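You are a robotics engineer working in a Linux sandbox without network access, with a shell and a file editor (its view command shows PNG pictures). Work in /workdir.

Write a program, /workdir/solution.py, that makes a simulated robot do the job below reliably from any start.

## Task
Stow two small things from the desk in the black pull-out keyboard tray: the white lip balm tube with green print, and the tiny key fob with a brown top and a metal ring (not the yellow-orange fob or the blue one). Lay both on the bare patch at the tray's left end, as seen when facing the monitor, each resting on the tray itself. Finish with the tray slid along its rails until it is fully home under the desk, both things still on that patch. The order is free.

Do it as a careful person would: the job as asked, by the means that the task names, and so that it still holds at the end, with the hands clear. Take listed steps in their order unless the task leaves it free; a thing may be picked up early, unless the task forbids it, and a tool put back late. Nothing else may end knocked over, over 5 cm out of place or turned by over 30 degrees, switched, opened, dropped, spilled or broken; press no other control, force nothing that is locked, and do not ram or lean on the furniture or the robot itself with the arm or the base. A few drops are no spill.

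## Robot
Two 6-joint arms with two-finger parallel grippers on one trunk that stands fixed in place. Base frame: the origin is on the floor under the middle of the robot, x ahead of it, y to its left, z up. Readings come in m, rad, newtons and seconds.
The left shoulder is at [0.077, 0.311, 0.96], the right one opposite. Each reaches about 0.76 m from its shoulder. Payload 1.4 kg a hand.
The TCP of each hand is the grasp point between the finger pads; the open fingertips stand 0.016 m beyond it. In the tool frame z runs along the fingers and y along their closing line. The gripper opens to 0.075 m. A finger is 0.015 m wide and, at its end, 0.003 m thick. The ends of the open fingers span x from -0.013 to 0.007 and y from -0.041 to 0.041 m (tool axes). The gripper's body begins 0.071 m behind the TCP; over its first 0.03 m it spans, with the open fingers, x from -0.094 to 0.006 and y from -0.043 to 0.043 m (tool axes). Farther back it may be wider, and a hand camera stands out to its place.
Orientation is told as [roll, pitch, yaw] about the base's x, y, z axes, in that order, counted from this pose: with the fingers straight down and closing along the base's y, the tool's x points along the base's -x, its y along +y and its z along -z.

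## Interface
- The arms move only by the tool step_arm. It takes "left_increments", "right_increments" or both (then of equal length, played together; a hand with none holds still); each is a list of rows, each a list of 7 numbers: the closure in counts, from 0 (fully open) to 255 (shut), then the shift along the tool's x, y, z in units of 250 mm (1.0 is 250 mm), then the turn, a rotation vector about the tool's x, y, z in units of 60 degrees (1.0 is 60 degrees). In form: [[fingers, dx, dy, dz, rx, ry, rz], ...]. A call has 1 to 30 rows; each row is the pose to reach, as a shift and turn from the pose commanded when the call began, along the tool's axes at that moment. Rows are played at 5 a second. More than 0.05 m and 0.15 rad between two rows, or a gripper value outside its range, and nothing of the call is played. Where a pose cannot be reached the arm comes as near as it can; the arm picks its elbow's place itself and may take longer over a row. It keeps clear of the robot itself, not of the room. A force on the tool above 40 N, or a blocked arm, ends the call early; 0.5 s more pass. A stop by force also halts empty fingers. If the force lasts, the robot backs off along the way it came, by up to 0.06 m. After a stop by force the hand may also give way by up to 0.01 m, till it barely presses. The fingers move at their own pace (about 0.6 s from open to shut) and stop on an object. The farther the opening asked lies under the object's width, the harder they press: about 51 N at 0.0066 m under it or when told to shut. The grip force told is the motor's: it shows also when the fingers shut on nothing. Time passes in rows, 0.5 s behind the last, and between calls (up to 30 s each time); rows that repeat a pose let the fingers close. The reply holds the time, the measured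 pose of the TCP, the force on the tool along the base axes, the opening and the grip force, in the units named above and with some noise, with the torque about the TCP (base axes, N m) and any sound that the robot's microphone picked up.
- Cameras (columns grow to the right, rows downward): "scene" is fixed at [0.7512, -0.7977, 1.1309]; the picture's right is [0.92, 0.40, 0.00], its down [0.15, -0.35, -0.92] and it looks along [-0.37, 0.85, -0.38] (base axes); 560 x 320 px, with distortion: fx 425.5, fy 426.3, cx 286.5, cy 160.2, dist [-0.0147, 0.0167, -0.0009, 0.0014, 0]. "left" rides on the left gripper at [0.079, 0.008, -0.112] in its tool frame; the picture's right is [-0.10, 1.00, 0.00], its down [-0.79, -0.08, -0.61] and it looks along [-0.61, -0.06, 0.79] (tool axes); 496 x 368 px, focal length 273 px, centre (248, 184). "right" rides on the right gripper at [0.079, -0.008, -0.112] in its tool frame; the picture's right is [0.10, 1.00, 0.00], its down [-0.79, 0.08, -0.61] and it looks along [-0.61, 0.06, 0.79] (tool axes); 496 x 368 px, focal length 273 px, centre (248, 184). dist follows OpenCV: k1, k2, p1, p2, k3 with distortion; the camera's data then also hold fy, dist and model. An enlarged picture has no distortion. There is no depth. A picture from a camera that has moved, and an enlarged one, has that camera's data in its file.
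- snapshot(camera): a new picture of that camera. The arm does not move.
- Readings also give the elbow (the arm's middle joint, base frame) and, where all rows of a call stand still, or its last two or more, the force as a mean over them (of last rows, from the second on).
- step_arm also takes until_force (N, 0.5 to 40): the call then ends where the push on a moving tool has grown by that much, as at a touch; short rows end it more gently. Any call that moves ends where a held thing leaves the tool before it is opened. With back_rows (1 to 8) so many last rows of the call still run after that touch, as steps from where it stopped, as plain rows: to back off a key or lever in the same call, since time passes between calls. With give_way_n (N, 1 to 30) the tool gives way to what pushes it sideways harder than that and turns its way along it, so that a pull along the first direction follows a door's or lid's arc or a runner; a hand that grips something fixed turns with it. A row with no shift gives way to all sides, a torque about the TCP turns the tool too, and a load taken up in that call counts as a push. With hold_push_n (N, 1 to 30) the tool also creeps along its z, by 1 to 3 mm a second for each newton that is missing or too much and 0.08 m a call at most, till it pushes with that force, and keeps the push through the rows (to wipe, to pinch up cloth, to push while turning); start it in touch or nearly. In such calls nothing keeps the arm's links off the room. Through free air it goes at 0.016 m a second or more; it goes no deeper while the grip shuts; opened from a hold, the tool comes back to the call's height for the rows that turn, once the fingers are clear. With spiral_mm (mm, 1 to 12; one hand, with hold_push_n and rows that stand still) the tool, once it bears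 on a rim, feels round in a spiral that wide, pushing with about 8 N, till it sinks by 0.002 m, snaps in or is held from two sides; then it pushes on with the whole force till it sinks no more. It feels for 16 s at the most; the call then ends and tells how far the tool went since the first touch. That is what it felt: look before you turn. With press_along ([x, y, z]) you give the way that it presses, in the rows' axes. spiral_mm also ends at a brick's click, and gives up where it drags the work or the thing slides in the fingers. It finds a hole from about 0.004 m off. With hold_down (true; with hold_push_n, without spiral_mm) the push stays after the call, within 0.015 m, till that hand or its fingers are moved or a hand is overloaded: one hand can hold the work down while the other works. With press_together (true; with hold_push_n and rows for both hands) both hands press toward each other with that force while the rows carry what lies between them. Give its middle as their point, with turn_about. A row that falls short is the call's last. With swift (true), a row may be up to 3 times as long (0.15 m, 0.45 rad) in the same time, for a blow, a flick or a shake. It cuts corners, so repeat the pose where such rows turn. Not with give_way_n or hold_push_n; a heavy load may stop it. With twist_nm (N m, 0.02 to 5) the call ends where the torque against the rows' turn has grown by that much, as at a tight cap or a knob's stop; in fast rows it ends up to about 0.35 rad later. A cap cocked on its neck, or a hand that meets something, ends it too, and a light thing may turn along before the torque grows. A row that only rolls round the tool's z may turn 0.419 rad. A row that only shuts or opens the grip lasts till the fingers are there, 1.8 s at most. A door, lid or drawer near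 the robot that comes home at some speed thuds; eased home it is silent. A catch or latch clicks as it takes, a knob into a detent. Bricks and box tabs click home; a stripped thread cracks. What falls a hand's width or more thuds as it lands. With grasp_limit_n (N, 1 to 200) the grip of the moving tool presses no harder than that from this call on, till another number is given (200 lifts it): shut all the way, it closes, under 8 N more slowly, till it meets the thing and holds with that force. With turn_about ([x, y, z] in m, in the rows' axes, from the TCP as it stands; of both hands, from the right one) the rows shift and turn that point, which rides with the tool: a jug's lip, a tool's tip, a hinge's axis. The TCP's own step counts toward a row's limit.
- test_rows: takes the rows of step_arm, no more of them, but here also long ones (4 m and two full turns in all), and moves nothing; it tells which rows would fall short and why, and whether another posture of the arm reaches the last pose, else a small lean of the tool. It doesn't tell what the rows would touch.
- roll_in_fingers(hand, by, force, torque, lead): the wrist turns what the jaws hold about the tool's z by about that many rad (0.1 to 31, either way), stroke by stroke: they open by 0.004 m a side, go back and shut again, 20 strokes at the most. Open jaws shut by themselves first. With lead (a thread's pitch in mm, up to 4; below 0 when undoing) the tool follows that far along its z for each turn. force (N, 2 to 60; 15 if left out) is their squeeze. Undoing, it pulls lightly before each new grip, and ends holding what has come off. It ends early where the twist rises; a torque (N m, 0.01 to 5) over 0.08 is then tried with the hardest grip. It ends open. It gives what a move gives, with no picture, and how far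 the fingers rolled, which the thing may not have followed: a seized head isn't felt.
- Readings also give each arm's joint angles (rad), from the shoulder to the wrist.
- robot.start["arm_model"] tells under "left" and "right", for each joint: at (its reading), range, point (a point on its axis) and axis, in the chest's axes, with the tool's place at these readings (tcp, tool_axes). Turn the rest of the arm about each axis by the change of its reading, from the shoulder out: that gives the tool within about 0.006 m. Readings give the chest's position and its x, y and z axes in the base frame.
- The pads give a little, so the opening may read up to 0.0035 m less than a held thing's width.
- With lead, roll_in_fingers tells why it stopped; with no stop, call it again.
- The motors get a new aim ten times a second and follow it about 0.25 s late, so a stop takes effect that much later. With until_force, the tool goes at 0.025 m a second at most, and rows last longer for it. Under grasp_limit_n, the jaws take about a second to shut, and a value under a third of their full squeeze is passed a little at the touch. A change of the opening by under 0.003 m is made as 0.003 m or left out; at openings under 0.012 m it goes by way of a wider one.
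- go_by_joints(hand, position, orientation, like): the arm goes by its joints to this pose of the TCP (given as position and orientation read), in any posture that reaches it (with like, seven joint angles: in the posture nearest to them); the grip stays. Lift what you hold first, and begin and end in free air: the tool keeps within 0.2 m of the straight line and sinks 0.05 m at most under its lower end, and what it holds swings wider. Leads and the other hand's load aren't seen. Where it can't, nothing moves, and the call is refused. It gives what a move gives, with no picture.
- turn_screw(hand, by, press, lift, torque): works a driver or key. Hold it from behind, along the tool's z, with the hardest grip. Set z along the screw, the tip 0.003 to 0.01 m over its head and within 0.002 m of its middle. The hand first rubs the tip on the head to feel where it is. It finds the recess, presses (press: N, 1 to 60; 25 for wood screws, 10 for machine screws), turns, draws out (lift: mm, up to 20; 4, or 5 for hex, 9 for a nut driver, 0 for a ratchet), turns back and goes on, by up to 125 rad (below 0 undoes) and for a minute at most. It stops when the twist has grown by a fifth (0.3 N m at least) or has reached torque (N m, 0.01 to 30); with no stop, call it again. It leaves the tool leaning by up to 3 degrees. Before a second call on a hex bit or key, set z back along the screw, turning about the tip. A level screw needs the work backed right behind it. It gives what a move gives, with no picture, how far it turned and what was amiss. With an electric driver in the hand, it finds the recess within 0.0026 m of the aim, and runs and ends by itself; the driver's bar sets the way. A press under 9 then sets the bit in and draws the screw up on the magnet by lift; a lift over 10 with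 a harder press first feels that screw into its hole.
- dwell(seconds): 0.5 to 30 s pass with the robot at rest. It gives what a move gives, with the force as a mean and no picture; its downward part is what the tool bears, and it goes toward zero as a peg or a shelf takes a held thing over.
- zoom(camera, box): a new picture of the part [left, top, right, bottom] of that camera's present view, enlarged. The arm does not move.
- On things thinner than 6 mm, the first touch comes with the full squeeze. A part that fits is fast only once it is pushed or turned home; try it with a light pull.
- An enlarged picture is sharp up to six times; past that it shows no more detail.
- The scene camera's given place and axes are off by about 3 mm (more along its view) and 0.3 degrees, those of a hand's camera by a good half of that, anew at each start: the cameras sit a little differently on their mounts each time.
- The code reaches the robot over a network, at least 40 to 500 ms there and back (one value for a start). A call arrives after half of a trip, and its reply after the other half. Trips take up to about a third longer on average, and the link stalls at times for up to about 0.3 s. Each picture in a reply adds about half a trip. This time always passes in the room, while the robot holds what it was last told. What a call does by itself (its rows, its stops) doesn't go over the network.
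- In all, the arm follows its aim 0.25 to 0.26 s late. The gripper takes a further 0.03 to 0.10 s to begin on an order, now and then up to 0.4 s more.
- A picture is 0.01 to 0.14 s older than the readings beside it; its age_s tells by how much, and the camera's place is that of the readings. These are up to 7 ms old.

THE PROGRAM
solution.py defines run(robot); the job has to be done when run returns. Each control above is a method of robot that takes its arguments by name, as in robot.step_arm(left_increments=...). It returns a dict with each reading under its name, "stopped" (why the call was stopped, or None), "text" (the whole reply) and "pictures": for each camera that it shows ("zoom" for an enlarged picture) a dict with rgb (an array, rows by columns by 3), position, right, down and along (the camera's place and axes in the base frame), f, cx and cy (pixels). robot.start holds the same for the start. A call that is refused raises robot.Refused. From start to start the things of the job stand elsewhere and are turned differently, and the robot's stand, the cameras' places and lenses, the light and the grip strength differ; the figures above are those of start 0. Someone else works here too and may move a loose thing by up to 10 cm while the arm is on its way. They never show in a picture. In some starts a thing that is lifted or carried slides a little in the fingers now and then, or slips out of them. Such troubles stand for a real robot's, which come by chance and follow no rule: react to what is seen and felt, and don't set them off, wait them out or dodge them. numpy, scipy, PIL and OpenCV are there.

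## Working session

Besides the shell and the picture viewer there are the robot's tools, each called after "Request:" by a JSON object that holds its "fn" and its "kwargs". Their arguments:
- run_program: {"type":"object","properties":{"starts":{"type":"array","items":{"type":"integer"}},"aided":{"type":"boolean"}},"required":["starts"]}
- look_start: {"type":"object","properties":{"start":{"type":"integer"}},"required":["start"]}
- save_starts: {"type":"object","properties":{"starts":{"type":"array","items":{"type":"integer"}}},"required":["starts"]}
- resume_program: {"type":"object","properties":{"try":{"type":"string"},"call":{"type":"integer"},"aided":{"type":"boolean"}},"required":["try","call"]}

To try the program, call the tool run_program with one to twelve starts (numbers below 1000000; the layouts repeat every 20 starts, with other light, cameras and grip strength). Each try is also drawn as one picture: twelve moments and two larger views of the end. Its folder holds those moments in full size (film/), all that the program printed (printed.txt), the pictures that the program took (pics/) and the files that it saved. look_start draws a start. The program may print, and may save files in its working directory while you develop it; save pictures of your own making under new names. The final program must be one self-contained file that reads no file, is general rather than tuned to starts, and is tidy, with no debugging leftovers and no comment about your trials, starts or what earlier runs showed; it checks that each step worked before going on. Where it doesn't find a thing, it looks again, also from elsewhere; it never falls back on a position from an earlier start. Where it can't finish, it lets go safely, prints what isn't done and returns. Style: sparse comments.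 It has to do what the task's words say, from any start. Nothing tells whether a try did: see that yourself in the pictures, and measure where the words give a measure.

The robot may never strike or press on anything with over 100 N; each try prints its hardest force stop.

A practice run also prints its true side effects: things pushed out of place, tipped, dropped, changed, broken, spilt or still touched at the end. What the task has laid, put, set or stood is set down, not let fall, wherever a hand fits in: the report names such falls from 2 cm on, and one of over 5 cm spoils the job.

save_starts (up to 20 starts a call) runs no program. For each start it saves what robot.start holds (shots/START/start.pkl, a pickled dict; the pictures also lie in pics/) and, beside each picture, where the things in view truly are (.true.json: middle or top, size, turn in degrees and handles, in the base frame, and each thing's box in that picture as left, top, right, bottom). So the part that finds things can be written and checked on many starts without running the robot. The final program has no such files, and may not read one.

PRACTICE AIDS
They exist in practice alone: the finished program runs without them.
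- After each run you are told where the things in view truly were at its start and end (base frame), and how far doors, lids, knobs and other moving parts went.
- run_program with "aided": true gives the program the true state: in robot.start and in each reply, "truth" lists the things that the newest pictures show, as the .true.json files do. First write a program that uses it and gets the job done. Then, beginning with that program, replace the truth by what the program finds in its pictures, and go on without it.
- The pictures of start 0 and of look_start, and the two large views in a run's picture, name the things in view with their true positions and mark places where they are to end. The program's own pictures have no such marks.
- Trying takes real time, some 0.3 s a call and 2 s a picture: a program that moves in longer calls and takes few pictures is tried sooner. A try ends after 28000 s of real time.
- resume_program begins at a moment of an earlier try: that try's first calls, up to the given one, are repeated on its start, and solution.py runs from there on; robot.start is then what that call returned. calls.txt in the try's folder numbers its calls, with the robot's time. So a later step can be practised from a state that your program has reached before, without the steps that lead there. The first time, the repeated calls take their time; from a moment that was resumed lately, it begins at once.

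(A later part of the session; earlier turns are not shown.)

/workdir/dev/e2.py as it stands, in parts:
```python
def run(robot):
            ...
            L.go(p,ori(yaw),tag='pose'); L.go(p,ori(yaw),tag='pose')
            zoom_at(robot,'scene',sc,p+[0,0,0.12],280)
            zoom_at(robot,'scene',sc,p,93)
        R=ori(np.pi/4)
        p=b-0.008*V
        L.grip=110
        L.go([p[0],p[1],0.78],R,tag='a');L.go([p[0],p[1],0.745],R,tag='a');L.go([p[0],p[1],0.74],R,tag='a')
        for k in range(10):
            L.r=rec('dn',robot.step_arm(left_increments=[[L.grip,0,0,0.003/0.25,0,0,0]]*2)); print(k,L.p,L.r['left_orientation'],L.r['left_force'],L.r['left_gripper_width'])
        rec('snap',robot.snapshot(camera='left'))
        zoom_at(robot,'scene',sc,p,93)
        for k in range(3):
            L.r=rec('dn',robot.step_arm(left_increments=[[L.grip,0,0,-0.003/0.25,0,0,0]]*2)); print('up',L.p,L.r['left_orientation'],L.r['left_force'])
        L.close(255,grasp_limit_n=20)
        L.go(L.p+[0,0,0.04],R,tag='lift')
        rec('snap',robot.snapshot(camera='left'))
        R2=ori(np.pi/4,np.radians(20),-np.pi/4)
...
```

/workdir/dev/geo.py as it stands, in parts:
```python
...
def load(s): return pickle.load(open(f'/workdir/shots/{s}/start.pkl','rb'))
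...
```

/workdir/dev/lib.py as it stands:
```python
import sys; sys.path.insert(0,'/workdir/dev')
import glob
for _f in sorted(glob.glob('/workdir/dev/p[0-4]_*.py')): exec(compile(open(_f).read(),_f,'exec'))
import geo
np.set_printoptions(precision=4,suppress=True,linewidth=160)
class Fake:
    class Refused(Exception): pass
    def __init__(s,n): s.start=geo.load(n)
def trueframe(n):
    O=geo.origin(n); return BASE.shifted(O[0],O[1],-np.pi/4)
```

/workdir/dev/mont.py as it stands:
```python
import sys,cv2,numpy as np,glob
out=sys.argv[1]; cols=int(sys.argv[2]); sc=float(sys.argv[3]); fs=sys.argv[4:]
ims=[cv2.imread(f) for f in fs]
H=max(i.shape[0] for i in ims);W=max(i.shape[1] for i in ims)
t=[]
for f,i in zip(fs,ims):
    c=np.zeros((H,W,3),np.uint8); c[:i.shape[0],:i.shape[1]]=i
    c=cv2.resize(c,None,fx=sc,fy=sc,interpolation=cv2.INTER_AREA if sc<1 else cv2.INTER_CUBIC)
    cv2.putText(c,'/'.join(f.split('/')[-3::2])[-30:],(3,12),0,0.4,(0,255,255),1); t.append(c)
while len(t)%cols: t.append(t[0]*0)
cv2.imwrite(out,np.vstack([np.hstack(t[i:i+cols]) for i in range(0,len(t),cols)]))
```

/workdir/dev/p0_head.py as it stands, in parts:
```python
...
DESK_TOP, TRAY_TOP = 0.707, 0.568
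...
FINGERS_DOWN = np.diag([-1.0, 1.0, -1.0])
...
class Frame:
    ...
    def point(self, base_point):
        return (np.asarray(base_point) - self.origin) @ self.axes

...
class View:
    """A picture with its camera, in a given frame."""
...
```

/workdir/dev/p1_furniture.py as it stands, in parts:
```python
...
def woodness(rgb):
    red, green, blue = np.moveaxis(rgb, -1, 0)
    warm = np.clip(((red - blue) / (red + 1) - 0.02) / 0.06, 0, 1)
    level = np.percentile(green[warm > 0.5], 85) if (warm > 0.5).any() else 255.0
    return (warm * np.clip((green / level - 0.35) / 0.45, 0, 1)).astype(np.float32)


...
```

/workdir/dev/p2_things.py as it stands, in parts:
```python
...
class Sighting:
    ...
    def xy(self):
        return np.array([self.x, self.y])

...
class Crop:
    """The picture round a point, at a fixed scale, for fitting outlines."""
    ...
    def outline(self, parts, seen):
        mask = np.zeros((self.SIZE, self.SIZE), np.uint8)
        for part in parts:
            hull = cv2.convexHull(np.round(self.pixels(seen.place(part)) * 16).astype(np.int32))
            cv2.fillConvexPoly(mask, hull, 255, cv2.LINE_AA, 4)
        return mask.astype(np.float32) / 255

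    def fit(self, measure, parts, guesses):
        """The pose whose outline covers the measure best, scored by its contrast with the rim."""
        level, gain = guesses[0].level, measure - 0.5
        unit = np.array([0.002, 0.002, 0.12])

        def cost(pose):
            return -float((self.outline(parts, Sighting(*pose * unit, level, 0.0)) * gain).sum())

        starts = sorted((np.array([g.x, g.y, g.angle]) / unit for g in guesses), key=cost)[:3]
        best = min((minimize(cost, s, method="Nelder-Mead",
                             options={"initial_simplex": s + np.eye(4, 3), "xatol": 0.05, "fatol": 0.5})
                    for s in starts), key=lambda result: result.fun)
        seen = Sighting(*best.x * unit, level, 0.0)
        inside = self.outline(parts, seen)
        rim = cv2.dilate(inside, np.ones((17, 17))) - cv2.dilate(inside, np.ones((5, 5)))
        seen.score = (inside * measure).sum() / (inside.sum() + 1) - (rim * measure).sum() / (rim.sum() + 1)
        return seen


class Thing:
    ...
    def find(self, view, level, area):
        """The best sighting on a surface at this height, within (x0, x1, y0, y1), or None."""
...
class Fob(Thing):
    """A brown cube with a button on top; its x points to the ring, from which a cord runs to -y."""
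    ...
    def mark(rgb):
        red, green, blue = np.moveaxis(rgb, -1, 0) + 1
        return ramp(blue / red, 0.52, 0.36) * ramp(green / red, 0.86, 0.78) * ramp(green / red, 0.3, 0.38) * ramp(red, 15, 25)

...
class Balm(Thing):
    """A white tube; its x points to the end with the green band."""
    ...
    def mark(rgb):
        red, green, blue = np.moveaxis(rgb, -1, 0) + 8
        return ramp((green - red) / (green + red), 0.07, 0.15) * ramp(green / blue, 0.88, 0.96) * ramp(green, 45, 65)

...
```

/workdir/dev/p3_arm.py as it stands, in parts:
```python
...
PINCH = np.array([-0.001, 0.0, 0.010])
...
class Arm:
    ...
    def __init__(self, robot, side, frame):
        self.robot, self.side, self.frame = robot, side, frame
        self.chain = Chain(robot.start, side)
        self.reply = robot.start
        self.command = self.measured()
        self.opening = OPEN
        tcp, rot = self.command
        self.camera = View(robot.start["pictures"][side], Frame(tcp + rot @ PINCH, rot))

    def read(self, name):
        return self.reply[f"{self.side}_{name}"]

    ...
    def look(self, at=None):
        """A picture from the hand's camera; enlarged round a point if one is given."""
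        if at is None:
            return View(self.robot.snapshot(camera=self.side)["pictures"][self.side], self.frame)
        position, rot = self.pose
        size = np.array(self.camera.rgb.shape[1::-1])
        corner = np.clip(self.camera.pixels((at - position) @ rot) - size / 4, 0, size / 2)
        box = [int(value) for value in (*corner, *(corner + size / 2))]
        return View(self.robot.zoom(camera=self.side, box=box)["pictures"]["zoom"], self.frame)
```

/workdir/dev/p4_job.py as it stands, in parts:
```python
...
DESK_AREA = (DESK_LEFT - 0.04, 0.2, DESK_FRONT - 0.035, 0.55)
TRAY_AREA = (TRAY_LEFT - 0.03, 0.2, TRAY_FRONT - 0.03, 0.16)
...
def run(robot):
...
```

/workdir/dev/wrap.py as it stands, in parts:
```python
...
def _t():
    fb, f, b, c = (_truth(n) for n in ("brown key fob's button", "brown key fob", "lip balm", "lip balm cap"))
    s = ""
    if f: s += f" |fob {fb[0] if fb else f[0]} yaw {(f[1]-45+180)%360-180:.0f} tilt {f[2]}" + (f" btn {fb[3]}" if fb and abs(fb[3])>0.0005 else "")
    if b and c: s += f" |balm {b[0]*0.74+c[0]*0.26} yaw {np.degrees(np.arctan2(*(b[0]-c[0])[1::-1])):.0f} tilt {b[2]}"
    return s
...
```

```bash
cd /workdir; cut -c1-200 runs/007_start16/trace.txt | head -70; ls runs/007_start16/pics | head -80 | tr '\n' ' '
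```

```text
[1 t4.8] travel([ 0.0723 -0.4094  0.97  ](44,-0,-0)) -> True @[ 0.0715 -0.4108  0.9702](44,-0,0) d[ 1.  1. -0.] F[ 0.  2. -1.] w0.075
[2 t10.7] travel([-0.03  -0.105  0.635](90,5,-0)) -> True @[-0.0221 -0.1037  0.6442](90,5,1) d[-8. -1. -9.] F[-4.  0.  1.] w0.075
find_tray None (0.3598611056804657, np.float64(-0.10907934218031877), np.float64(-0.12509171334104321), np.float64(-0.017453292519943295))
[4 t12.7] travel([-0.04 -0.13  0.68](90,5,-0)) -> True @[-0.0498 -0.1278  0.6689](90,5,-2) d[10. -2. 11.] F[ 5. -1. -1.] w0.075
find_tray [ 0.016  -0.0285] (0.9300838112831116, np.float64(-0.04099705219034104), np.float64(-0.14945884153301625), np.float64(0.03490658503988659))
[6 t14.7] travel([-0.03  -0.105  0.635](90,5,5)) -> True @[-0.0259 -0.1037  0.6426](91,5,6) d[-4. -1. -8.] F[-4.  1.  2.] w0.075
find_tray [0.01   0.0003] (0.8983892202377319, np.float64(-0.047006091729809046), np.float64(-0.12065100503297499), np.float64(0.03490658503988659))
[7 t14.7] locate_tray() -> None
[8 t16.6] set_opening(0.042) -> True @[-0.0385 -0.1038  0.6404](90,5,6) d[-1. -2. -5.] F[-8.  1.  3.] w0.042 |fob [-0.4038  0.305   0.712 ] yaw 162 tilt 3
[9 t20.7] travel([-0.2   0.04  0.85](70,15,-0)) -> True @[-0.1965  0.0373  0.8479](70,15,0) d[-4.  3.  2.] F[ 3.  0. -0.] w0.042
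[10 t20.7] spot(key fob, view) -> S(-0.1964 0.0754 -177 lv0.7070 sc0.75) |fob [-0.3976  0.2901  0.72  ] yaw 162 tilt 3 |balm [-0.1985  0.169   0.715 ] yaw 90 tilt 90
[10 t20.7] spot(lip balm, view) -> S(-0.1708 0.1619 92 lv0.7070 sc0.99) |fob [-0.3976  0.2901  0.72  ] yaw 162 tilt 3 |balm [-0.1985  0.169   0.715 ] yaw 90 tilt 90
[11 t26.2] travel([-0.1964  0.0754  0.794 ](3,20,-0)) -> True @[-0.194   0.0761  0.7998](4,21,-0) d[-2. -1. -6.] F[ 0. -0.  3.] w0.042
[12 t26.2] spot(key fob, view) -> None |fob [-0.3976  0.2901  0.72  ] yaw 162 tilt 3 |balm [-0.1985  0.169   0.715 ] yaw 90 tilt 90
[13 t26.2] spot(key fob, view) -> None |fob [-0.4038  0.305   0.712 ] yaw 162 tilt 3 |balm [-0.1985  0.169   0.715 ] yaw 90 tilt 90
[13 t26.2] hover(key fob, S(-0.1964 0.0754 -177 lv0.7070 sc0.75)) -> None
[14 t29.1] let_go() -> None |fob [-0.4038  0.305   0.712 ] yaw 162 tilt 3 |balm [-0.1985  0.169   0.715 ] yaw 90 tilt 90
[15 t30.3] set_opening(0.042) -> True @[-0.2008  0.0749  0.8362](4,19,-0) d[4. 1. 8.] F[ 0.  0. -2.] w0.042 |fob [-0.4038  0.305   0.712 ] yaw 162 tilt 3 |balm [-0.1985  0.169   0.715 ] yaw 90 tilt 90
[16 t35.2] travel([-0.2   0.04  0.85](70,15,-0)) -> True @[-0.2003  0.0398  0.8525](70,15,0) d[ 0.  0. -3.] F[-2.  1.  1.] w0.042
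[17 t35.2] spot(key fob, view) -> S(-0.3588 0.2375 -176 lv0.7070 sc0.73) |fob [-0.3976  0.2901  0.72  ] yaw 162 tilt 3 |balm [-0.1985  0.169   0.715 ] yaw 90 tilt 90
[18 t40.8] travel([-0.3588  0.2375  0.794 ](4,-8,-0)) -> True @[-0.3574  0.2353  0.7965](4,-7,-0) d[-1.  2. -2.] F[-1. -2.  0.] w0.042
[19 t40.8] spot(key fob, view) -> S(-0.3927 0.2951 164 lv0.7070 sc0.92) |fob [-0.3976  0.2901  0.72  ] yaw 162 tilt 3 |balm [-0.1985  0.169   0.715 ] yaw 90 tilt 90
[21 t49.8] travel([-0.3927  0.2951  0.794 ](-16,40,-0)) -> True @[-0.3922  0.2932  0.7952](-17,40,-1) d[-1.  2. -1.] F[-0. -7.  1.] w0.042 cpu1.4
[22 t49.8] spot(key fob, view) -> S(-0.3968 0.3079 69 lv0.7070 sc0.83) |fob [-0.3976  0.2901  0.72  ] yaw 162 tilt 3 |balm [-0.1985  0.169   0.715 ] yaw 90 tilt 90
[23 t55.9] travel([-0.3968  0.3079  0.754 ](69,44,15)) -> True @[-0.3971  0.3109  0.7569](69,45,15) d[ 0. -3. -3.] F[-1.  0.  3.] w0.042
[24 t55.9] spot(key fob, view) -> S(-0.3796 0.3351 -175 lv0.7070 sc0.70) |fob [-0.3976  0.2901  0.72  ] yaw 162 tilt 3 |balm [-0.1985  0.169   0.715 ] yaw 90 tilt 90
[24 t55.9] hover(key fob, S(-0.3588 0.2375 -176 lv0.7070 sc0.73)) -> None cpu2.4
[25 t58.4] let_go() -> None |fob [-0.3976  0.2901  0.72  ] yaw 162 tilt 3 |balm [-0.1985  0.169   0.715 ] yaw 90 tilt 90
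[26 t59.6] set_opening(0.042) -> True @[-0.3993  0.3044  0.798 ](69,43,15) d[3. 3. 6.] F[-0.  1. -4.] w0.042 |fob [-0.3976  0.2901  0.72  ] yaw 162 tilt 3 |balm [-0.1985  0.169   0.715 ] yaw 90 tilt 9
[28 t65.7] travel([-0.32  0.12  0.85](70,15,-0)) -> True @[-0.3222  0.1237  0.8497](70,15,0) d[ 2. -4.  0.] F[-5. -1. -1.] w0.042 cpu1.4
[29 t65.7] spot(key fob, view) -> S(-0.3751 0.2911 164 lv0.7070 sc0.90) |fob [-0.3976  0.2901  0.72  ] yaw 162 tilt 3 |balm [-0.1985  0.169   0.715 ] yaw 90 tilt 90
[31 t74.8] travel([-0.3751  0.2911  0.794 ](-16,44,-0)) -> True @[-0.3755  0.2915  0.7966](-16,44,-1) d[ 0. -0. -3.] F[ 1. -5.  1.] w0.042 cpu1.4
[32 t74.8] spot(key fob, view) -> None |fob [-0.3976  0.2901  0.72  ] yaw 162 tilt 3 |balm [-0.1985  0.169   0.715 ] yaw 90 tilt 90
[33 t74.8] spot(key fob, view) -> None |fob [-0.3976  0.2901  0.72  ] yaw 162 tilt 3 |balm [-0.1985  0.169   0.715 ] yaw 90 tilt 90
[33 t74.8] hover(key fob, S(-0.3751 0.2911 164 lv0.7070 sc0.90)) -> None cpu1.6
[34 t77.6] let_go() -> None |fob [-0.3976  0.2901  0.72  ] yaw 162 tilt 3 |balm [-0.1985  0.169   0.715 ] yaw 90 tilt 90
[35 t78.7] set_opening(0.042) -> True @[-0.3778  0.2894  0.8378](-15,44,1) d[3. 2. 6.] F[ 1.  0. -2.] w0.042 |fob [-0.3976  0.2901  0.72  ] yaw 162 tilt 3 |balm [-0.1985  0.169   0.715 ] yaw 90 tilt 9
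[37 t87.6] travel([-0.32  0.12  0.85](70,15,-0)) -> True @[-0.323   0.1222  0.8512](70,16,0) d[ 3. -2. -1.] F[-6. -1. -0.] w0.042 cpu1.3
[38 t87.6] spot(key fob, view) -> S(-0.3747 0.2908 162 lv0.7070 sc0.90) |fob [-0.3976  0.2901  0.72  ] yaw 162 tilt 3 |balm [-0.1985  0.169   0.715 ] yaw 90 tilt 90
[40 t97.4] travel([-0.3747  0.2908  0.794 ](-18,44,-5)) -> True @[-0.3762  0.2933  0.7976](-19,44,-6) d[ 2. -2. -4.] F[-1. -5.  2.] w0.042 cpu1.4
[41 t97.4] spot(key fob, view) -> None |fob [-0.3976  0.2901  0.72  ] yaw 162 tilt 3 |balm [-0.1985  0.169   0.715 ] yaw 90 tilt 90
[42 t97.4] spot(key fob, view) -> None |fob [-0.3976  0.2901  0.72  ] yaw 162 tilt 3 |balm [-0.1985  0.169   0.715 ] yaw 90 tilt 90
[42 t97.4] hover(key fob, S(-0.3747 0.2908 162 lv0.7070 sc0.90)) -> None cpu1.6
[43 t100.0] let_go() -> None |fob [-0.3976  0.2901  0.72  ] yaw 162 tilt 3 |balm [-0.1985  0.169   0.715 ] yaw 90 tilt 90
[44 t101.2] set_opening(0.042) -> True @[-0.3767  0.2895  0.8387](-18,44,-4) d[2. 1. 5.] F[ 0. -0. -2.] w0.042 |fob [-0.3976  0.2901  0.72  ] yaw 162 tilt 3 |balm [-0.1985  0.169   0.715 ] yaw 90 tilt
[46 t110.3] travel([-0.32  0.12  0.85](70,15,-0)) -> True @[-0.3214  0.1218  0.8507](70,16,0) d[ 1. -2. -1.] F[-3. -1.  0.] w0.042 cpu1.4
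[47 t110.3] spot(key fob, view) -> S(-0.3751 0.2909 164 lv0.7070 sc0.91) |fob [-0.3976  0.2901  0.72  ] yaw 162 tilt 3 |balm [-0.1985  0.169   0.715 ] yaw 90 tilt 90
[49 t119.4] travel([-0.3751  0.2909  0.794 ](-16,44,0)) -> True @[-0.3747  0.2923  0.7974](-17,44,-1) d[-0. -1. -3.] F[ 0. -4.  1.] w0.042 cpu1.4
[50 t119.4] spot(key fob, view) -> None |fob [-0.3976  0.2901  0.72  ] yaw 162 tilt 3 |balm [-0.1985  0.169   0.715 ] yaw 90 tilt 90
[51 t119.4] spot(key fob, view) -> None |fob [-0.3976  0.2901  0.72  ] yaw 162 tilt 3 |balm [-0.1985  0.169   0.715 ] yaw 90 tilt 90
[51 t119.4] hover(key fob, S(-0.3751 0.2909 164 lv0.7070 sc0.91)) -> None cpu1.5
[52 t122.1] let_go() -> None |fob [-0.3976  0.2901  0.72  ] yaw 162 tilt 3 |balm [-0.1985  0.169   0.715 ] yaw 90 tilt 90
[53 t123.2] set_opening(0.042) -> True @[-0.3766  0.2897  0.8386](-15,44,1) d[2. 1. 5.] F[ 1. -0. -2.] w0.042 |fob [-0.3976  0.2901  0.72  ] yaw 162 tilt 3 |balm [-0.1985  0.169   0.715 ] yaw 90 tilt 
[55 t132.2] travel([-0.32  0.12  0.85](70,15,-0)) -> True @[-0.3232  0.1225  0.851 ](69,16,0) d[ 3. -2. -1.] F[-4. -1. -1.] w0.042 cpu1.3
[56 t132.2] spot(key fob, view) -> S(-0.3748 0.2910 164 lv0.7070 sc0.90) |fob [-0.3976  0.2901  0.72  ] yaw 162 tilt 3 |balm [-0.1985  0.169   0.715 ] yaw 90 tilt 90
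[58 t141.2] travel([-0.3748  0.291   0.794 ](-16,44,0)) -> True @[-0.3746  0.2931  0.7979](-17,44,-1) d[-0. -2. -4.] F[-0. -3.  2.] w0.042 cpu1.3
[59 t141.2] spot(key fob, view) -> None |fob [-0.3976  0.2901  0.72  ] yaw 162 tilt 3 |balm [-0.1985  0.169   0.715 ] yaw 90 tilt 90
[60 t141.2] spot(key fob, view) -> None |fob [-0.4038  0.305   0.712 ] yaw 162 tilt 3 |balm [-0.1985  0.169   0.715 ] yaw 90 tilt 90
[60 t141.2] hover(key fob, S(-0.3748 0.2910 164 lv0.7070 sc0.90)) -> None cpu1.4
[61 t143.8] let_go() -> None |fob [-0.4038  0.305   0.712 ] yaw 162 tilt 3 |balm [-0.1985  0.169   0.715 ] yaw 90 tilt 90
[62 t145.0] set_opening(0.042) -> True @[-0.3764  0.2894  0.8384](-15,44,1) d[2. 2. 6.] F[ 1.  1. -2.] w0.042 |fob [-0.4038  0.305   0.712 ] yaw 162 tilt 3 |balm [-0.1985  0.169   0.715 ] yaw 90 tilt 
[64 t153.8] travel([-0.32  0.12  0.85](70,15,-0)) -> True @[-0.3216  0.1217  0.8518](70,16,0) d[ 2. -2. -2.] F[-5. -2.  0.] w0.042 cpu1.3
[65 t153.8] spot(key fob, view) -> S(-0.3750 0.2911 164 lv0.7070 sc0.90) |fob [-0.3976  0.2901  0.72  ] yaw 162 tilt 3 |balm [-0.1985  0.169   0.715 ] yaw 90 tilt 90
[67 t162.8] travel([-0.375   0.2911  0.794 ](-16,44,0)) -> True @[-0.3748  0.2922  0.7972](-17,44,-1) d[-0. -1. -3.] F[ 0. -4.  1.] w0.042 cpu1.3
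[68 t162.8] spot(key fob, view) -> None |fob [-0.3976  0.2901  0.72  ] yaw 162 tilt 3 |balm [-0.1985  0.169   0.715 ] yaw 90 tilt 90
[69 t162.8] spot(key fob, view) -> None |fob [-0.4038  0.305   0.712 ] yaw 162 tilt 3 |balm [-0.1985  0.169   0.715 ] yaw 90 tilt 90
[69 t162.8] hover(key fob, S(-0.3750 0.2911 164 lv0.7070 sc0.90)) -> None cpu1.4
[70 t165.4] let_go() -> None |fob [-0.4038  0.305   0.712 ] yaw 162 tilt 3 |balm [-0.1985  0.169   0.715 ] yaw 90 tilt 90
[71 t166.6] set_opening(0.042) -> True @[-0.3761  0.2899  0.839 ](-16,44,1) d[1. 1. 5.] F[ 0. -1. -3.] w0.042 |fob [-0.4038  0.305   0.712 ] yaw 162 tilt 3 |balm [-0.1985  0.169   0.715 ] yaw 90 tilt 
[73 t175.3] travel([-0.32  0.12  0.85](70,15,-0)) -> True @[-0.3231  0.123   0.8528](69,16,0) d[ 3. -3. -3.] F[-4. -0. -1.] w0.042 cpu1.3
000_left.json 000_left.png 000_right.json 000_right.png 000_scene.json 000_scene.png 004_left.json 004_left.png 006_left.json 006_left.png 008_left.json 008_left.png 012_left.json 012_left.png 015_zoom.json 015_zoom.png 016_left.json 016_left.png 021_left.json 021_left.png 024_zoom.json 024_zoom.png 028_zoom.json 028_zoom.png 031_zoom.json 031_zoom.png 037_left.json 037_left.png 041_zoom.json 041_zoom.png 042_left.json 042_left.png 049_left.json 049_left.png 053_zoom.json 053_zoom.png 054_left.json 054_left.png 061_left.json 061_left.png 065_zoom.json 065_zoom.png 066_left.json 066_left.png 073_left.json 073_left.png 077_zoom.json 077_zoom.png 078_left.json 078_left.png 085_left.json 085_left.png 089_zoom.json 089_zoom.png 090_left.json 090_left.png 096_left.json 096_left.png 100_zoom.json 100_zoom.png 101_left.json 101_left.png 107_left.json 107_left.png 110_zoom.json 110_zoom.png 111_left.json 111_left.png 117_left.json 117_left.png 121_zoom.json 121_zoom.png 122_left.json 122_left.png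 128_left.json 128_left.png 131_zoom.json 131_zoom.png 132_left.json 132_left.png 
```

```bash
cd /workdir; python dev/mont.py v/m.png 3 1 runs/007_start16/pics/{012_left,021_left,024_zoom,028_zoom,031_zoom,042_left}.png
```

```text
(no output)
```

View /workdir/v/m.png

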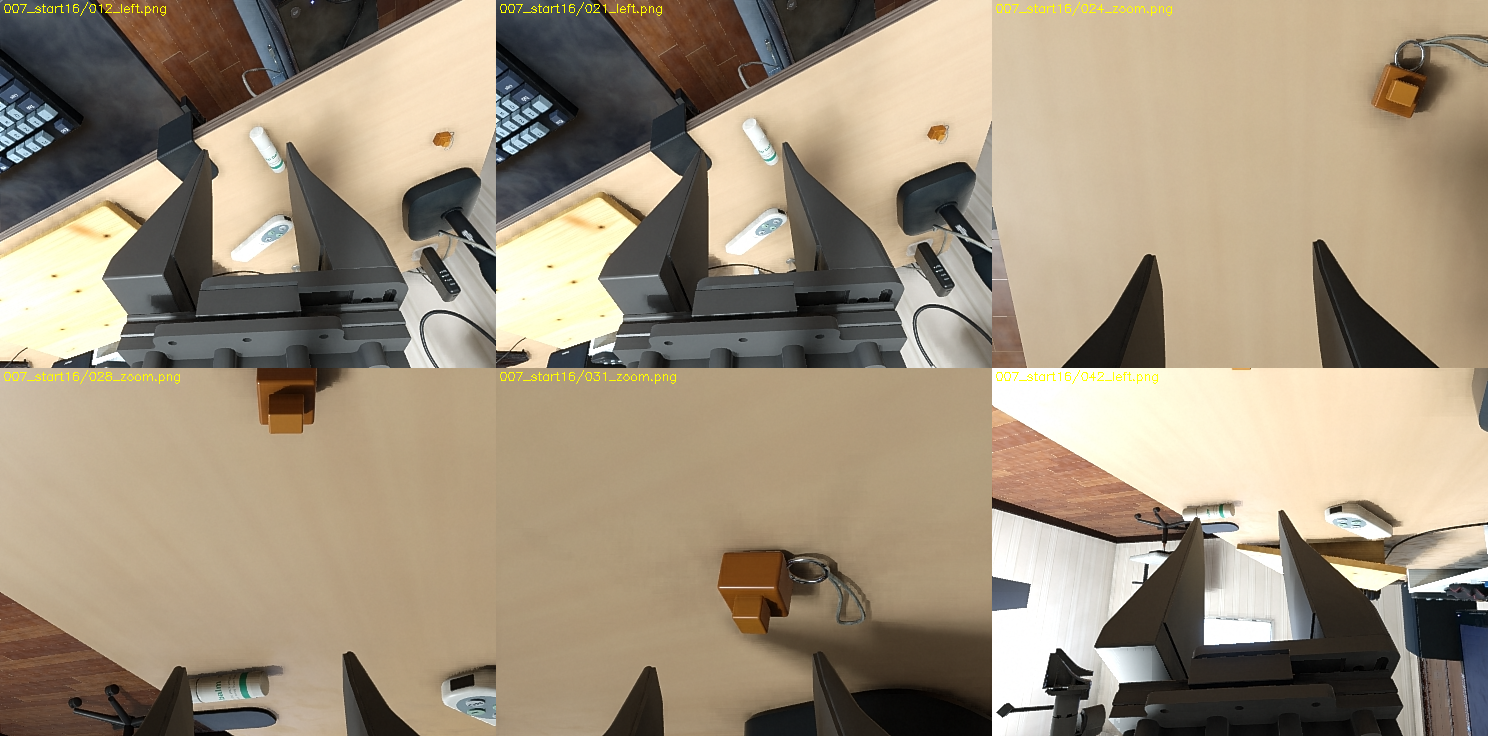

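```bash
cd /workdir; cat > dev/evalfind.py <<'E'
exec(open('/workdir/dev/lib.py').read())
import pickle,glob,sys
from multiprocessing import Pool
def T(tr,name):
    for x in tr or []:
        if x['name']==name and 'centre' in x: return np.array(x['centre'])
def one(run):
    n=int(run.split('start')[1])%20; L=pickle.load(open(run+'/log.pkl','rb')); F=trueframe(n); out=[]; last={}
    for i,(nm,kw,r,fr) in enumerate(L):
        for k in ("brown key fob's button",'lip balm'):
            if T(r.get('truth'),k) is not None: last[k]=T(r['truth'],k)
        if nm not in('snapshot','zoom'): continue
        pic=list(r['pictures'].values())[0]; v=View(pic,F)
        for th,k in((Fob(),"brown key fob's button"),(Balm(),'lip balm')):
            if k not in last: continue
            p=F.point(last[k])
            for lv,area in((DESK_TOP,DESK_AREA),(TRAY_TOP,TRAY_AREA)):
                cands=[]
                ex=th.examine
                def spy(crop,point,level):
                    s=ex(crop,point,level)
                    ins=crop.outline(th.PARTS,s)
                    ring=(cv2.dilate(ins,np.ones((41,41)))-cv2.dilate(ins,np.ones((7,7))))*(crop.rgb.sum(-1)>0)
                    r_,g_,b_=np.moveaxis(crop.rgb,-1,0)+1
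                    reddish=((g_/r_<0.72)&(b_/r_<0.62)&(r_>12)).astype(np.float32)
                    cands.append((s,float((ring*reddish).sum()/(ring.sum()+1)),float((ring*woodness(crop.rgb)).sum()/(ring.sum()+1))))
                    return s
                th.examine=spy; th.find(v,lv,area); del th.examine
                for s,a,b in cands:
                    if s.score>0.4: out.append((run[-11:],i,th.name,lv,round(float(s.score),2),round(a,2),round(b,2),int(1000*np.linalg.norm(s.middle-p)),s.xy.round(3)))
    return out
if __name__=='__main__':
    runs=[r for a in sys.argv[1:] for r in glob.glob(a) if glob.glob(r+'/log.pkl')]
    res=sum(Pool(8).map(one,runs),[])
    for nm in('key fob','lip balm'):
        for lv in(DESK_TOP,TRAY_TOP):
            t=[x for x in res if x[2]==nm and x[3]==lv and x[7]<55]; f=[x for x in res if x[2]==nm and x[3]==lv and x[7]>=55]
            if t: print(nm,lv,'true',len(t),'score pct',np.percentile([x[4] for x in t],[0,5,50]),'red',np.percentile([x[5] for x in t],[50,95,100]),'wood',np.percentile([x[6] for x in t],[0,5,50]))
            print('  false',len(f))
            for x in sorted(f,key=lambda x:-x[4])[:14]: print('    ',x)
E
nproc; time python dev/evalfind.py 'runs/00[67]_*'
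```

```text
2
key fob 0.707 true 49 score pct [0.65  0.716 0.9  ] red [0.    0.048 0.12 ] wood [0.42  0.574 0.85 ]
  false 11
     ('007_start16', 10, 'key fob', 0.707, 0.73, 0.0, 1.0, 63, array([-0.331,  0.201]))
     ('007_start16', 17, 'key fob', 0.707, 0.73, 0.0, 1.0, 65, array([-0.329,  0.2  ]))
     ('/007_start3', 9, 'key fob', 0.707, 0.67, 0.46, 0.47, 144, array([-0.46,  0.26]))
     ('007_start19', 49, 'key fob', 0.707, 0.53, 0.0, 0.58, 182, array([0.077, 0.115]))
     ('/007_start0', 7, 'key fob', 0.707, 0.52, 0.49, 0.17, 187, array([-0.205,  0.046]))
     ('007_start16', 12, 'key fob', 0.707, 0.49, 0.61, 0.39, 273, array([-0.178,  0.055]))
     ('007_start16', 13, 'key fob', 0.707, 0.46, 0.39, 0.38, 295, array([-0.147,  0.055]))
     ('007_start16', 13, 'key fob', 0.707, 0.46, 0.0, 0.65, 554, array([0.168, 0.11 ]))
     ('/007_start0', 50, 'key fob', 0.707, 0.45, 0.48, 0.19, 277, array([-0.207,  0.047]))
     ('007_start16', 12, 'key fob', 0.707, 0.44, 0.48, 0.26, 297, array([-0.146,  0.053]))
     ('007_start16', 13, 'key fob', 0.707, 0.43, 0.54, 0.45, 273, array([-0.177,  0.055]))
key fob 0.568 true 105 score pct [0.43  0.692 0.94 ] red [0.   0.02 0.05] wood [0.   0.   0.04]
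  false 12
     ('/007_start5', 50, 'key fob', 0.568, 0.94, 0.01, 0.02, 74, array([ 0.105, -0.007]))
     ('007_start19', 5, 'key fob', 0.568, 0.54, 0.61, 0.67, 520, array([ 0.031, -0.148]))
     ('007_start19', 5, 'key fob', 0.568, 0.51, 0.6, 0.62, 598, array([ 0.135, -0.145]))
     ('007_start19', 5, 'key fob', 0.568, 0.49, 0.33, 0.27, 372, array([-0.061, -0.009]))
     ('/007_start1', 3, 'key fob', 0.568, 0.48, 0.35, 0.23, 388, array([-0.067, -0.04 ]))
     ('/007_start1', 61, 'key fob', 0.568, 0.47, 0.1, 0.06, 124, array([-0.062, -0.093]))
     ('/007_start1', 63, 'key fob', 0.568, 0.46, 0.11, 0.06, 123, array([-0.062, -0.093]))
     ('/007_start0', 168, 'key fob', 0.568, 0.44, 0.25, 0.15, 72, array([-0.061, -0.03 ]))
     ('/007_start5', 50, 'key fob', 0.568, 0.44, 0.66, 0.64, 72, array([-0.034, -0.018]))
     ('007_start16', 13, 'key fob', 0.568, 0.43, 0.93, 0.13, 399, array([-0.047,  0.062]))
     ('/007_start1', 61, 'key fob', 0.568, 0.42, 0.16, 0.1, 94, array([-0.061, -0.048]))
     ('007_start16', 10, 'key fob', 0.568, 0.42, 0.37, 0.41, 485, array([-0.014, -0.048]))
lip balm 0.707 true 74 score pct [0.46 0.54 0.88] red [0.   0.03 0.04] wood [0.29 0.3  0.84]
  false 17
     ('007_start16', 104, 'lip balm', 0.707, 0.69, 0.0, 0.75, 248, array([0.012, 0.311]))
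     ('007_start16', 59, 'lip balm', 0.707, 0.68, 0.0, 0.74, 253, array([0.018, 0.312]))
     ('007_start16', 68, 'lip balm', 0.707, 0.67, 0.0, 0.74, 254, array([0.019, 0.312]))
     ('007_start16', 86, 'lip balm', 0.707, 0.65, 0.0, 0.74, 254, array([0.018, 0.313]))
     ('007_start16', 41, 'lip balm', 0.707, 0.64, 0.0, 0.73, 267, array([0.036, 0.312]))
     ('007_start16', 77, 'lip balm', 0.707, 0.64, 0.0, 0.73, 255, array([0.02 , 0.313]))
     ('007_start16', 50, 'lip balm', 0.707, 0.62, 0.0, 0.73, 258, array([0.023, 0.314]))
     ('007_start16', 95, 'lip balm', 0.707, 0.61, 0.0, 0.73, 267, array([0.035, 0.314]))
     ('/007_start2', 22, 'lip balm', 0.707, 0.56, 0.0, 0.3, 185, array([-0.094,  0.309]))
     ('/007_start2', 22, 'lip balm', 0.707, 0.56, 0.0, 0.29, 184, array([-0.094,  0.309]))
     ('007_start16', 32, 'lip balm', 0.707, 0.51, 0.0, 0.7, 258, array([0.02 , 0.317]))
     ('007_start16', 113, 'lip balm', 0.707, 0.51, 0.0, 0.71, 256, array([0.018, 0.317]))
     ('007_start16', 22, 'lip balm', 0.707, 0.5, 0.0, 0.7, 253, array([0.01, 0.32]))
     ('/006_start4', 8, 'lip balm', 0.707, 0.49, 0.0, 0.76, 190, array([-0.12 ,  0.325]))
lip balm 0.568 true 18 score pct [0.48   0.5735 0.98  ] red [0.     0.0775 0.12  ] wood [0.    0.    0.195]
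  false 4
     ('/006_start4', 10, 'lip balm', 0.568, 0.7, 0.0, 0.42, 307, array([ 0.039, -0.038]))
     ('/006_start4', 10, 'lip balm', 0.568, 0.67, 0.0, 0.36, 305, array([ 0.038, -0.037]))
     ('/007_start5', 11, 'lip balm', 0.568, 0.65, 0.0, 0.54, 223, array([-0.003,  0.086]))
     ('/007_start5', 11, 'lip balm', 0.568, 0.65, 0.0, 0.53, 223, array([-0.003,  0.086]))
real	0m7.240s
user	0m11.860s
sys	0m1.351s
```

```bash
cd /workdir; cat > /tmp/e.py <<'E'
exec(open('/workdir/dev/lib.py').read())
import pickle,glob
def T(tr,name):
    for x in tr or []:
        if x['name']==name and 'centre' in x: return np.array(x['centre'])
def fit4(crop,measure,parts,seen):
    gain=measure-0.5; ray=seen.middle-crop.view.position; ray/=np.linalg.norm(ray)
    def pose(p):
        d=ray*p[3]*0.01
        return Sighting(seen.x+p[0]*0.001+d[0],seen.y+p[1]*0.001+d[1],seen.angle+0.06*p[2],seen.level+d[2],0)
    r=minimize(lambda p:-float((crop.outline(parts,pose(p))*gain).sum()),np.zeros(4),method='Nelder-Mead',options={'initial_simplex':np.eye(5,4),'xatol':0.05,'fatol':0.2})
    return pose(r.x),r.x[3]*10
for run in sorted(glob.glob('/workdir/runs/00[67]_*')):
    n=int(run.split('start')[1])%20; L=pickle.load(open(run+'/log.pkl','rb')); F=trueframe(n); last=None; cnt=0
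    for i,(nm,kw,r,fr) in enumerate(L):
        if T(r.get('truth'),"brown key fob's button") is not None: last=F.point(T(r['truth'],"brown key fob's button"))
        if 'left_position' in r:
            rot=Rotation.from_euler('xyz',r['left_orientation']).as_matrix()@FINGERS_DOWN; pin=F.point(np.array(r['left_position'])+rot@PINCH)
            h=Rotation.from_matrix(F.axes.T@rot@FINGERS_DOWN).as_euler('ZYX',degrees=True).round()
        if nm!='zoom' or last is None or cnt>8: continue
        v=View(r['pictures']['zoom'],F); lv=DESK_TOP if last[2]>.65 else TRAY_TOP
        th=Fob(); s=th.find(v,lv,(last[0]-.08,last[0]+.08,last[1]-.08,last[1]+.08))
        if not s: continue
        cnt+=1
        crop=Crop(v,s.middle); s2,d=fit4(crop,th.mark(crop.rgb),th.PARTS,s)
        print(run[-11:],i,'pinch z',int((pin[2]-lv)*1000),h,'sc %.2f'%s.score,'err',((s.xy-last[:2])*1000).round(),'-> level %+.1f'%((s2.level-lv)*1000),'d %.0f'%d,'err',((s2.xy-last[:2])*1000).round())
E
python /tmp/e.py
```

```text
/006_start4 8 pinch z 88 [ 76. -20.   0.] sc 0.93 err [-5. -0.] -> level -2.5 d 3 err [-4.  1.]
/006_start4 10 pinch z 49 [-12. -16.   0.] sc 0.95 err [-3.  1.] -> level +2.0 d -3 err [-5.  1.]
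/006_start4 12 pinch z 46 [ 78. -20.  -0.] sc 0.91 err [-3. -2.] -> level -4.1 d 5 err [-2.  2.]
/006_start4 24 pinch z 6 [ 78. -20.   0.] sc 0.91 err [-3. -2.] -> level -1.6 d 3 err [-3.  0.]
/006_start4 40 pinch z 47 [ -0. -31.   0.] sc 0.88 err [ 4. -0.] -> level -8.4 d 14 err [15. -1.]
/006_start4 76 pinch z 46 [ 90. -12.  -3.] sc 0.93 err [0. 3.] -> level +0.3 d -0 err [-0.  2.]
/006_start4 78 pinch z 46 [ 90. -12.  -3.] sc 0.94 err [0. 3.] -> level +0.6 d -1 err [-0.  2.]
/006_start4 81 pinch z 58 [ -0. -31.   0.] sc 0.87 err [4. 1.] -> level -12.3 d 19 err [18.  1.]
/007_start0 9 pinch z 85 [ 16. -19.   0.] sc 0.91 err [ 6. -3.] -> level +4.3 d -5 err [ 4. -4.]
/007_start0 11 pinch z 48 [  8. -20.   0.] sc 0.89 err [ 5. -2.] -> level +1.9 d -2 err [ 4. -2.]
/007_start0 18 pinch z 9 [ 16. -20.  -0.] sc 0.74 err [ 3. -2.] -> level +0.6 d -1 err [ 3. -2.]
/007_start0 29 pinch z 9 [ 15. -20.   0.] sc 0.65 err [ 4. -2.] -> level -1.4 d 2 err [ 6. -2.]
/007_start0 56 pinch z 92 [-11. -40.   0.] sc 0.80 err [ 20. -16.] -> level -13.0 d 20 err [ 36. -20.]
/007_start0 58 pinch z 52 [-33. -44.  10.] sc 0.67 err [ 22. -21.] -> level -23.5 d 50 err [ 60. -43.]
/007_start0 66 pinch z 93 [-24. -44.   0.] sc 0.74 err [ 23. -20.] -> level -18.7 d 31 err [ 45. -31.]
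/007_start0 68 pinch z 53 [-10. -45.   0.] sc 0.90 err [ 22. -18.] -> level +4.8 d -10 err [ 14. -17.]
/007_start0 70 pinch z 40 [ 41. -35. -24.] sc 0.85 err [28. -4.] -> level +11.8 d -27 err [  4. -12.]
/007_start1 8 pinch z 88 [ 77. -20.   0.] sc 0.94 err [ 0. -3.] -> level -3.3 d 4 err [ 1. -0.]
/007_start1 10 pinch z 50 [ 62. -20.   0.] sc 0.94 err [-1. -3.] -> level -1.3 d 2 err [-1. -2.]
/007_start1 17 pinch z 9 [ 66. -20.   0.] sc 0.94 err [-1. -2.] -> level +0.4 d -1 err [-1. -3.]
/007_start1 31 pinch z 47 [ -1. -23.   4.] sc 0.94 err [ 7. -8.] -> level -0.4 d 1 err [ 8. -8.]
/007_start1 66 pinch z 61 [ -1. -24.   5.] sc 0.94 err [ 6. -5.] -> level -2.9 d 4 err [ 9. -5.]
007_start11 8 pinch z 89 [13. -0.  0.] sc 0.89 err [-3.  5.] -> level -11.6 d 13 err [1. 6.]
007_start11 10 pinch z 49 [25.  7. -0.] sc 0.87 err [-5.  4.] -> level -12.0 d 13 err [-1.  5.]
007_start11 19 pinch z 5 [25.  8.  0.] sc 0.86 err [-6.  2.] -> level -8.2 d 9 err [-2.  3.]
007_start11 40 pinch z 45 [-20.  -3.  12.] sc 0.81 err [ 7. -9.] -> level -18.4 d 22 err [ 19. -11.]
007_start11 76 pinch z 55 [-20.  -5.  12.] sc 0.80 err [  7. -11.] -> level -19.2 d 22 err [ 17. -13.]
007_start16 19 pinch z 89 [5. 7. 0.] sc 0.92 err [5. 5.] -> level -5.6 d 6 err [6. 7.]
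007_start16 22 pinch z 88 [-16. -40.   1.] sc 0.83 err [ 1. 18.] -> level -20.5 d 30 err [20. 13.]
007_start16 24 pinch z 49 [ 69. -45. -15.] sc 0.70 err [17. 45.] -> level +19.3 d -52 err [-9. 11.]
007_start19 10 pinch z 86 [ 90. -20.   0.] sc 0.94 err [6. 4.] -> level -3.9 d 5 err [6. 8.]
007_start19 12 pinch z 48 [ 83. -21.  -0.] sc 0.92 err [5. 3.] -> level -2.5 d 3 err [5. 5.]
007_start19 20 pinch z 9 [ 89. -20.  -0.] sc 0.91 err [4. 0.] -> level -1.5 d 2 err [4. 2.]
007_start19 29 pinch z 9 [ 89. -20.  -0.] sc 0.92 err [ 5. -0.] -> level -1.8 d 3 err [5. 2.]
007_start19 56 pinch z 93 [ 10. -32.  -0.] sc 0.97 err [ 25. -11.] -> level +5.8 d -8 err [ 19. -12.]
007_start19 58 pinch z 57 [  1. -45.  -0.] sc 0.95 err [ 30. -15.] -> level +7.2 d -15 err [ 18. -14.]
007_start19 66 pinch z 92 [ 13. -32.  -0.] sc 0.97 err [ 23. -11.] -> level +5.7 d -8 err [ 17. -12.]
007_start19 68 pinch z 53 [ -0. -33.   0.] sc 0.95 err [ 22. -14.] -> level +2.1 d -3 err [ 20. -14.]
007_start19 82 pinch z 93 [  8. -32.  -0.] sc 0.98 err [ 23. -12.] -> level +4.3 d -6 err [ 19. -12.]
/007_start2 13 pinch z 87 [ 32. -20.   0.] sc 0.93 err [6. 5.] -> level +0.2 d -0 err [6. 5.]
/007_start2 15 pinch z 52 [ 30. -21.   0.] sc 0.93 err [5. 4.] -> level -0.9 d 1 err [5. 4.]
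/007_start2 22 pinch z 10 [ 32. -20.   0.] sc 0.88 err [4. 2.] -> level -3.9 d 6 err [8. 4.]
/007_start2 36 pinch z 50 [ 10. -24.   1.] sc 0.96 err [ 16. -11.] -> level +2.1 d -3 err [ 14. -11.]
/007_start2 67 pinch z 46 [ 90. -12.   1.] sc 0.57 err [ 7. -7.] -> level -100.3 d 140 err [42. 79.]
/007_start2 69 pinch z 47 [ 90. -12.   1.] sc 0.58 err [ 7. -7.] -> level -89.8 d 125 err [38. 69.]
/007_start2 72 pinch z 63 [ 10. -24.   0.] sc 0.92 err [ 15. -12.] -> level -2.6 d 4 err [ 17. -11.]
/007_start3 9 pinch z 88 [134. -23.  -0.] sc 0.95 err [-3. -1.] -> level +0.6 d -1 err [-3. -1.]
/007_start3 11 pinch z 50 [128. -24.  -1.] sc 0.94 err [ 0. -3.] -> level -0.4 d 1 err [ 0. -3.]
/007_start3 21 pinch z 7 [132. -20.  -0.] sc 0.93 err [ 0. -3.] -> level -0.3 d 1 err [ 0. -3.]
/007_start3 37 pinch z 46 [ -0. -23.   4.] sc 0.96 err [ 6. -5.] -> level +0.8 d -1 err [ 5. -5.]
/007_start3 74 pinch z 58 [ -0. -24.   5.] sc 0.96 err [ 4. -2.] -> level +1.2 d -2 err [ 3. -2.]
/007_start5 11 pinch z 89 [-36. -20.   0.] sc 0.88 err [22. -4.] -> level -7.2 d 8 err [26. -7.]
/007_start5 13 pinch z 52 [-39. -20.   1.] sc 0.85 err [18. -6.] -> level -5.8 d 8 err [ 22. -10.]
/007_start5 19 pinch z 13 [-40. -20.   0.] sc 0.88 err [ 15. -10.] -> level -2.9 d 5 err [ 17. -12.]
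/007_start5 32 pinch z 13 [-41. -21.   1.] sc 0.89 err [ 15. -10.] -> level -2.9 d 5 err [ 18. -13.]
```

```bash
cd /workdir; cat > dev/showfob.py <<'E'
exec(open('/workdir/dev/lib.py').read())
import pickle,glob,sys
def T(tr,name):
    for x in tr or []:
        if x['name']==name and 'centre' in x: return np.array(x['centre'])
tiles=[]
for a in sys.argv[1:]:
    run,i=a.split(':'); i=int(i); n=int(run.split('start')[1])%20; L=pickle.load(open(f'/workdir/runs/{run}/log.pkl','rb')); F=trueframe(n)
    last=[F.point(T(l[2].get('truth'),"brown key fob's button")) for l in L[:i+1] if T(l[2].get('truth'),"brown key fob's button") is not None][-1]
    v=View(list(L[i][2]['pictures'].values())[0],F); lv=DESK_TOP if last[2]>.65 else TRAY_TOP
    th=Fob(); s=th.find(v,lv,(last[0]-.08,last[0]+.08,last[1]-.08,last[1]+.08))
    crop=Crop(v,s.middle if s else last); m=th.mark(crop.rgb)
    a1=np.clip(crop.rgb,0,255).astype(np.uint8)[60:180,60:180]; a2=np.repeat((m*255).astype(np.uint8)[...,None],3,-1)
    if s:
        o=crop.outline(th.PARTS,s); a2[...,2]=(o*255).astype(np.uint8)
        print(a,round(float(s.score),2),'inside rgb pct',np.percentile(crop.rgb[o>.9],[10,50,90],axis=0).round().tolist(),'bg',np.median(crop.rgb[40:200,40:200].reshape(-1,3),0).round())
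    tiles.append(cv2.resize(np.hstack([a1,a2[60:180,60:180]]),None,fx=1.5,fy=1.5))
while len(tiles)%4: tiles.append(tiles[0]*0)
cv2.imwrite('/workdir/v/m.png',np.vstack([np.hstack(tiles[i:i+4]) for i in range(0,len(tiles),4)])[...,::-1])
E
python dev/showfob.py 007_start0:{18,29,56,58,66} 007_start11:{10,19,40} 007_start16:{22,24} 007_start2:{22,67} 006_start4:{40,81} 007_start5:{13,32}
```

```text
007_start0:18 0.74 inside rgb pct [[19.0, 8.0, 2.0], [39.0, 17.0, 5.0], [46.0, 22.0, 9.0]] bg [120.  98.  71.]
007_start0:29 0.65 inside rgb pct [[16.0, 7.0, 2.0], [31.0, 13.0, 4.0], [40.0, 18.0, 7.0]] bg [124. 102.  73.]
007_start0:56 0.8 inside rgb pct [[19.0, 7.0, 1.0], [84.0, 43.0, 16.0], [165.0, 104.0, 42.0]] bg [26. 29. 33.]
007_start0:58 0.67 inside rgb pct [[19.0, 6.0, 1.0], [39.0, 15.0, 3.0], [107.0, 65.0, 45.0]] bg [50. 50. 53.]
007_start0:66 0.74 inside rgb pct [[23.0, 9.0, 1.0], [60.0, 33.0, 17.0], [146.0, 92.0, 38.0]] bg [25. 28. 33.]
007_start11:10 0.87 inside rgb pct [[88.0, 56.0, 13.0], [133.0, 86.0, 35.0], [162.0, 115.0, 46.0]] bg [188. 179. 155.]
007_start11:19 0.86 inside rgb pct [[31.0, 16.0, 5.0], [110.0, 70.0, 22.0], [137.0, 90.0, 40.0]] bg [172. 163. 140.]
007_start11:40 0.81 inside rgb pct [[34.0, 19.0, 7.0], [76.0, 47.0, 17.0], [165.0, 117.0, 57.0]] bg [44. 44. 42.]
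007_start16:22 0.83 inside rgb pct [[47.0, 23.0, 7.0], [97.0, 53.0, 17.0], [182.0, 160.0, 128.0]] bg [181. 159. 128.]
007_start16:24 0.7 inside rgb pct [[108.0, 60.0, 17.0], [117.0, 65.0, 20.0], [128.0, 77.0, 36.0]] bg [169. 148. 118.]
007_start2:22 0.88 inside rgb pct [[30.0, 18.0, 6.0], [68.0, 35.0, 10.0], [80.0, 46.0, 14.0]] bg [131. 117.  89.]
007_start2:67 0.57 inside rgb pct [[48.0, 48.0, 17.0], [119.0, 74.0, 37.0], [167.0, 113.0, 66.0]] bg [51. 55. 55.]
006_start4:40 0.88 inside rgb pct [[48.0, 27.0, 8.0], [72.0, 34.0, 14.0], [206.0, 140.0, 63.0]] bg [48. 54. 57.]
006_start4:81 0.87 inside rgb pct [[38.0, 24.0, 11.0], [86.0, 46.0, 16.0], [214.0, 146.0, 60.0]] bg [39. 42. 43.]
007_start5:13 0.85 inside rgb pct [[48.0, 24.0, 6.0], [67.0, 34.0, 14.0], [168.0, 121.0, 68.0]] bg [179. 160. 130.]
007_start5:32 0.89 inside rgb pct [[27.0, 13.0, 4.0], [38.0, 18.0, 6.0], [95.0, 64.0, 33.0]] bg [94. 74. 56.]
```

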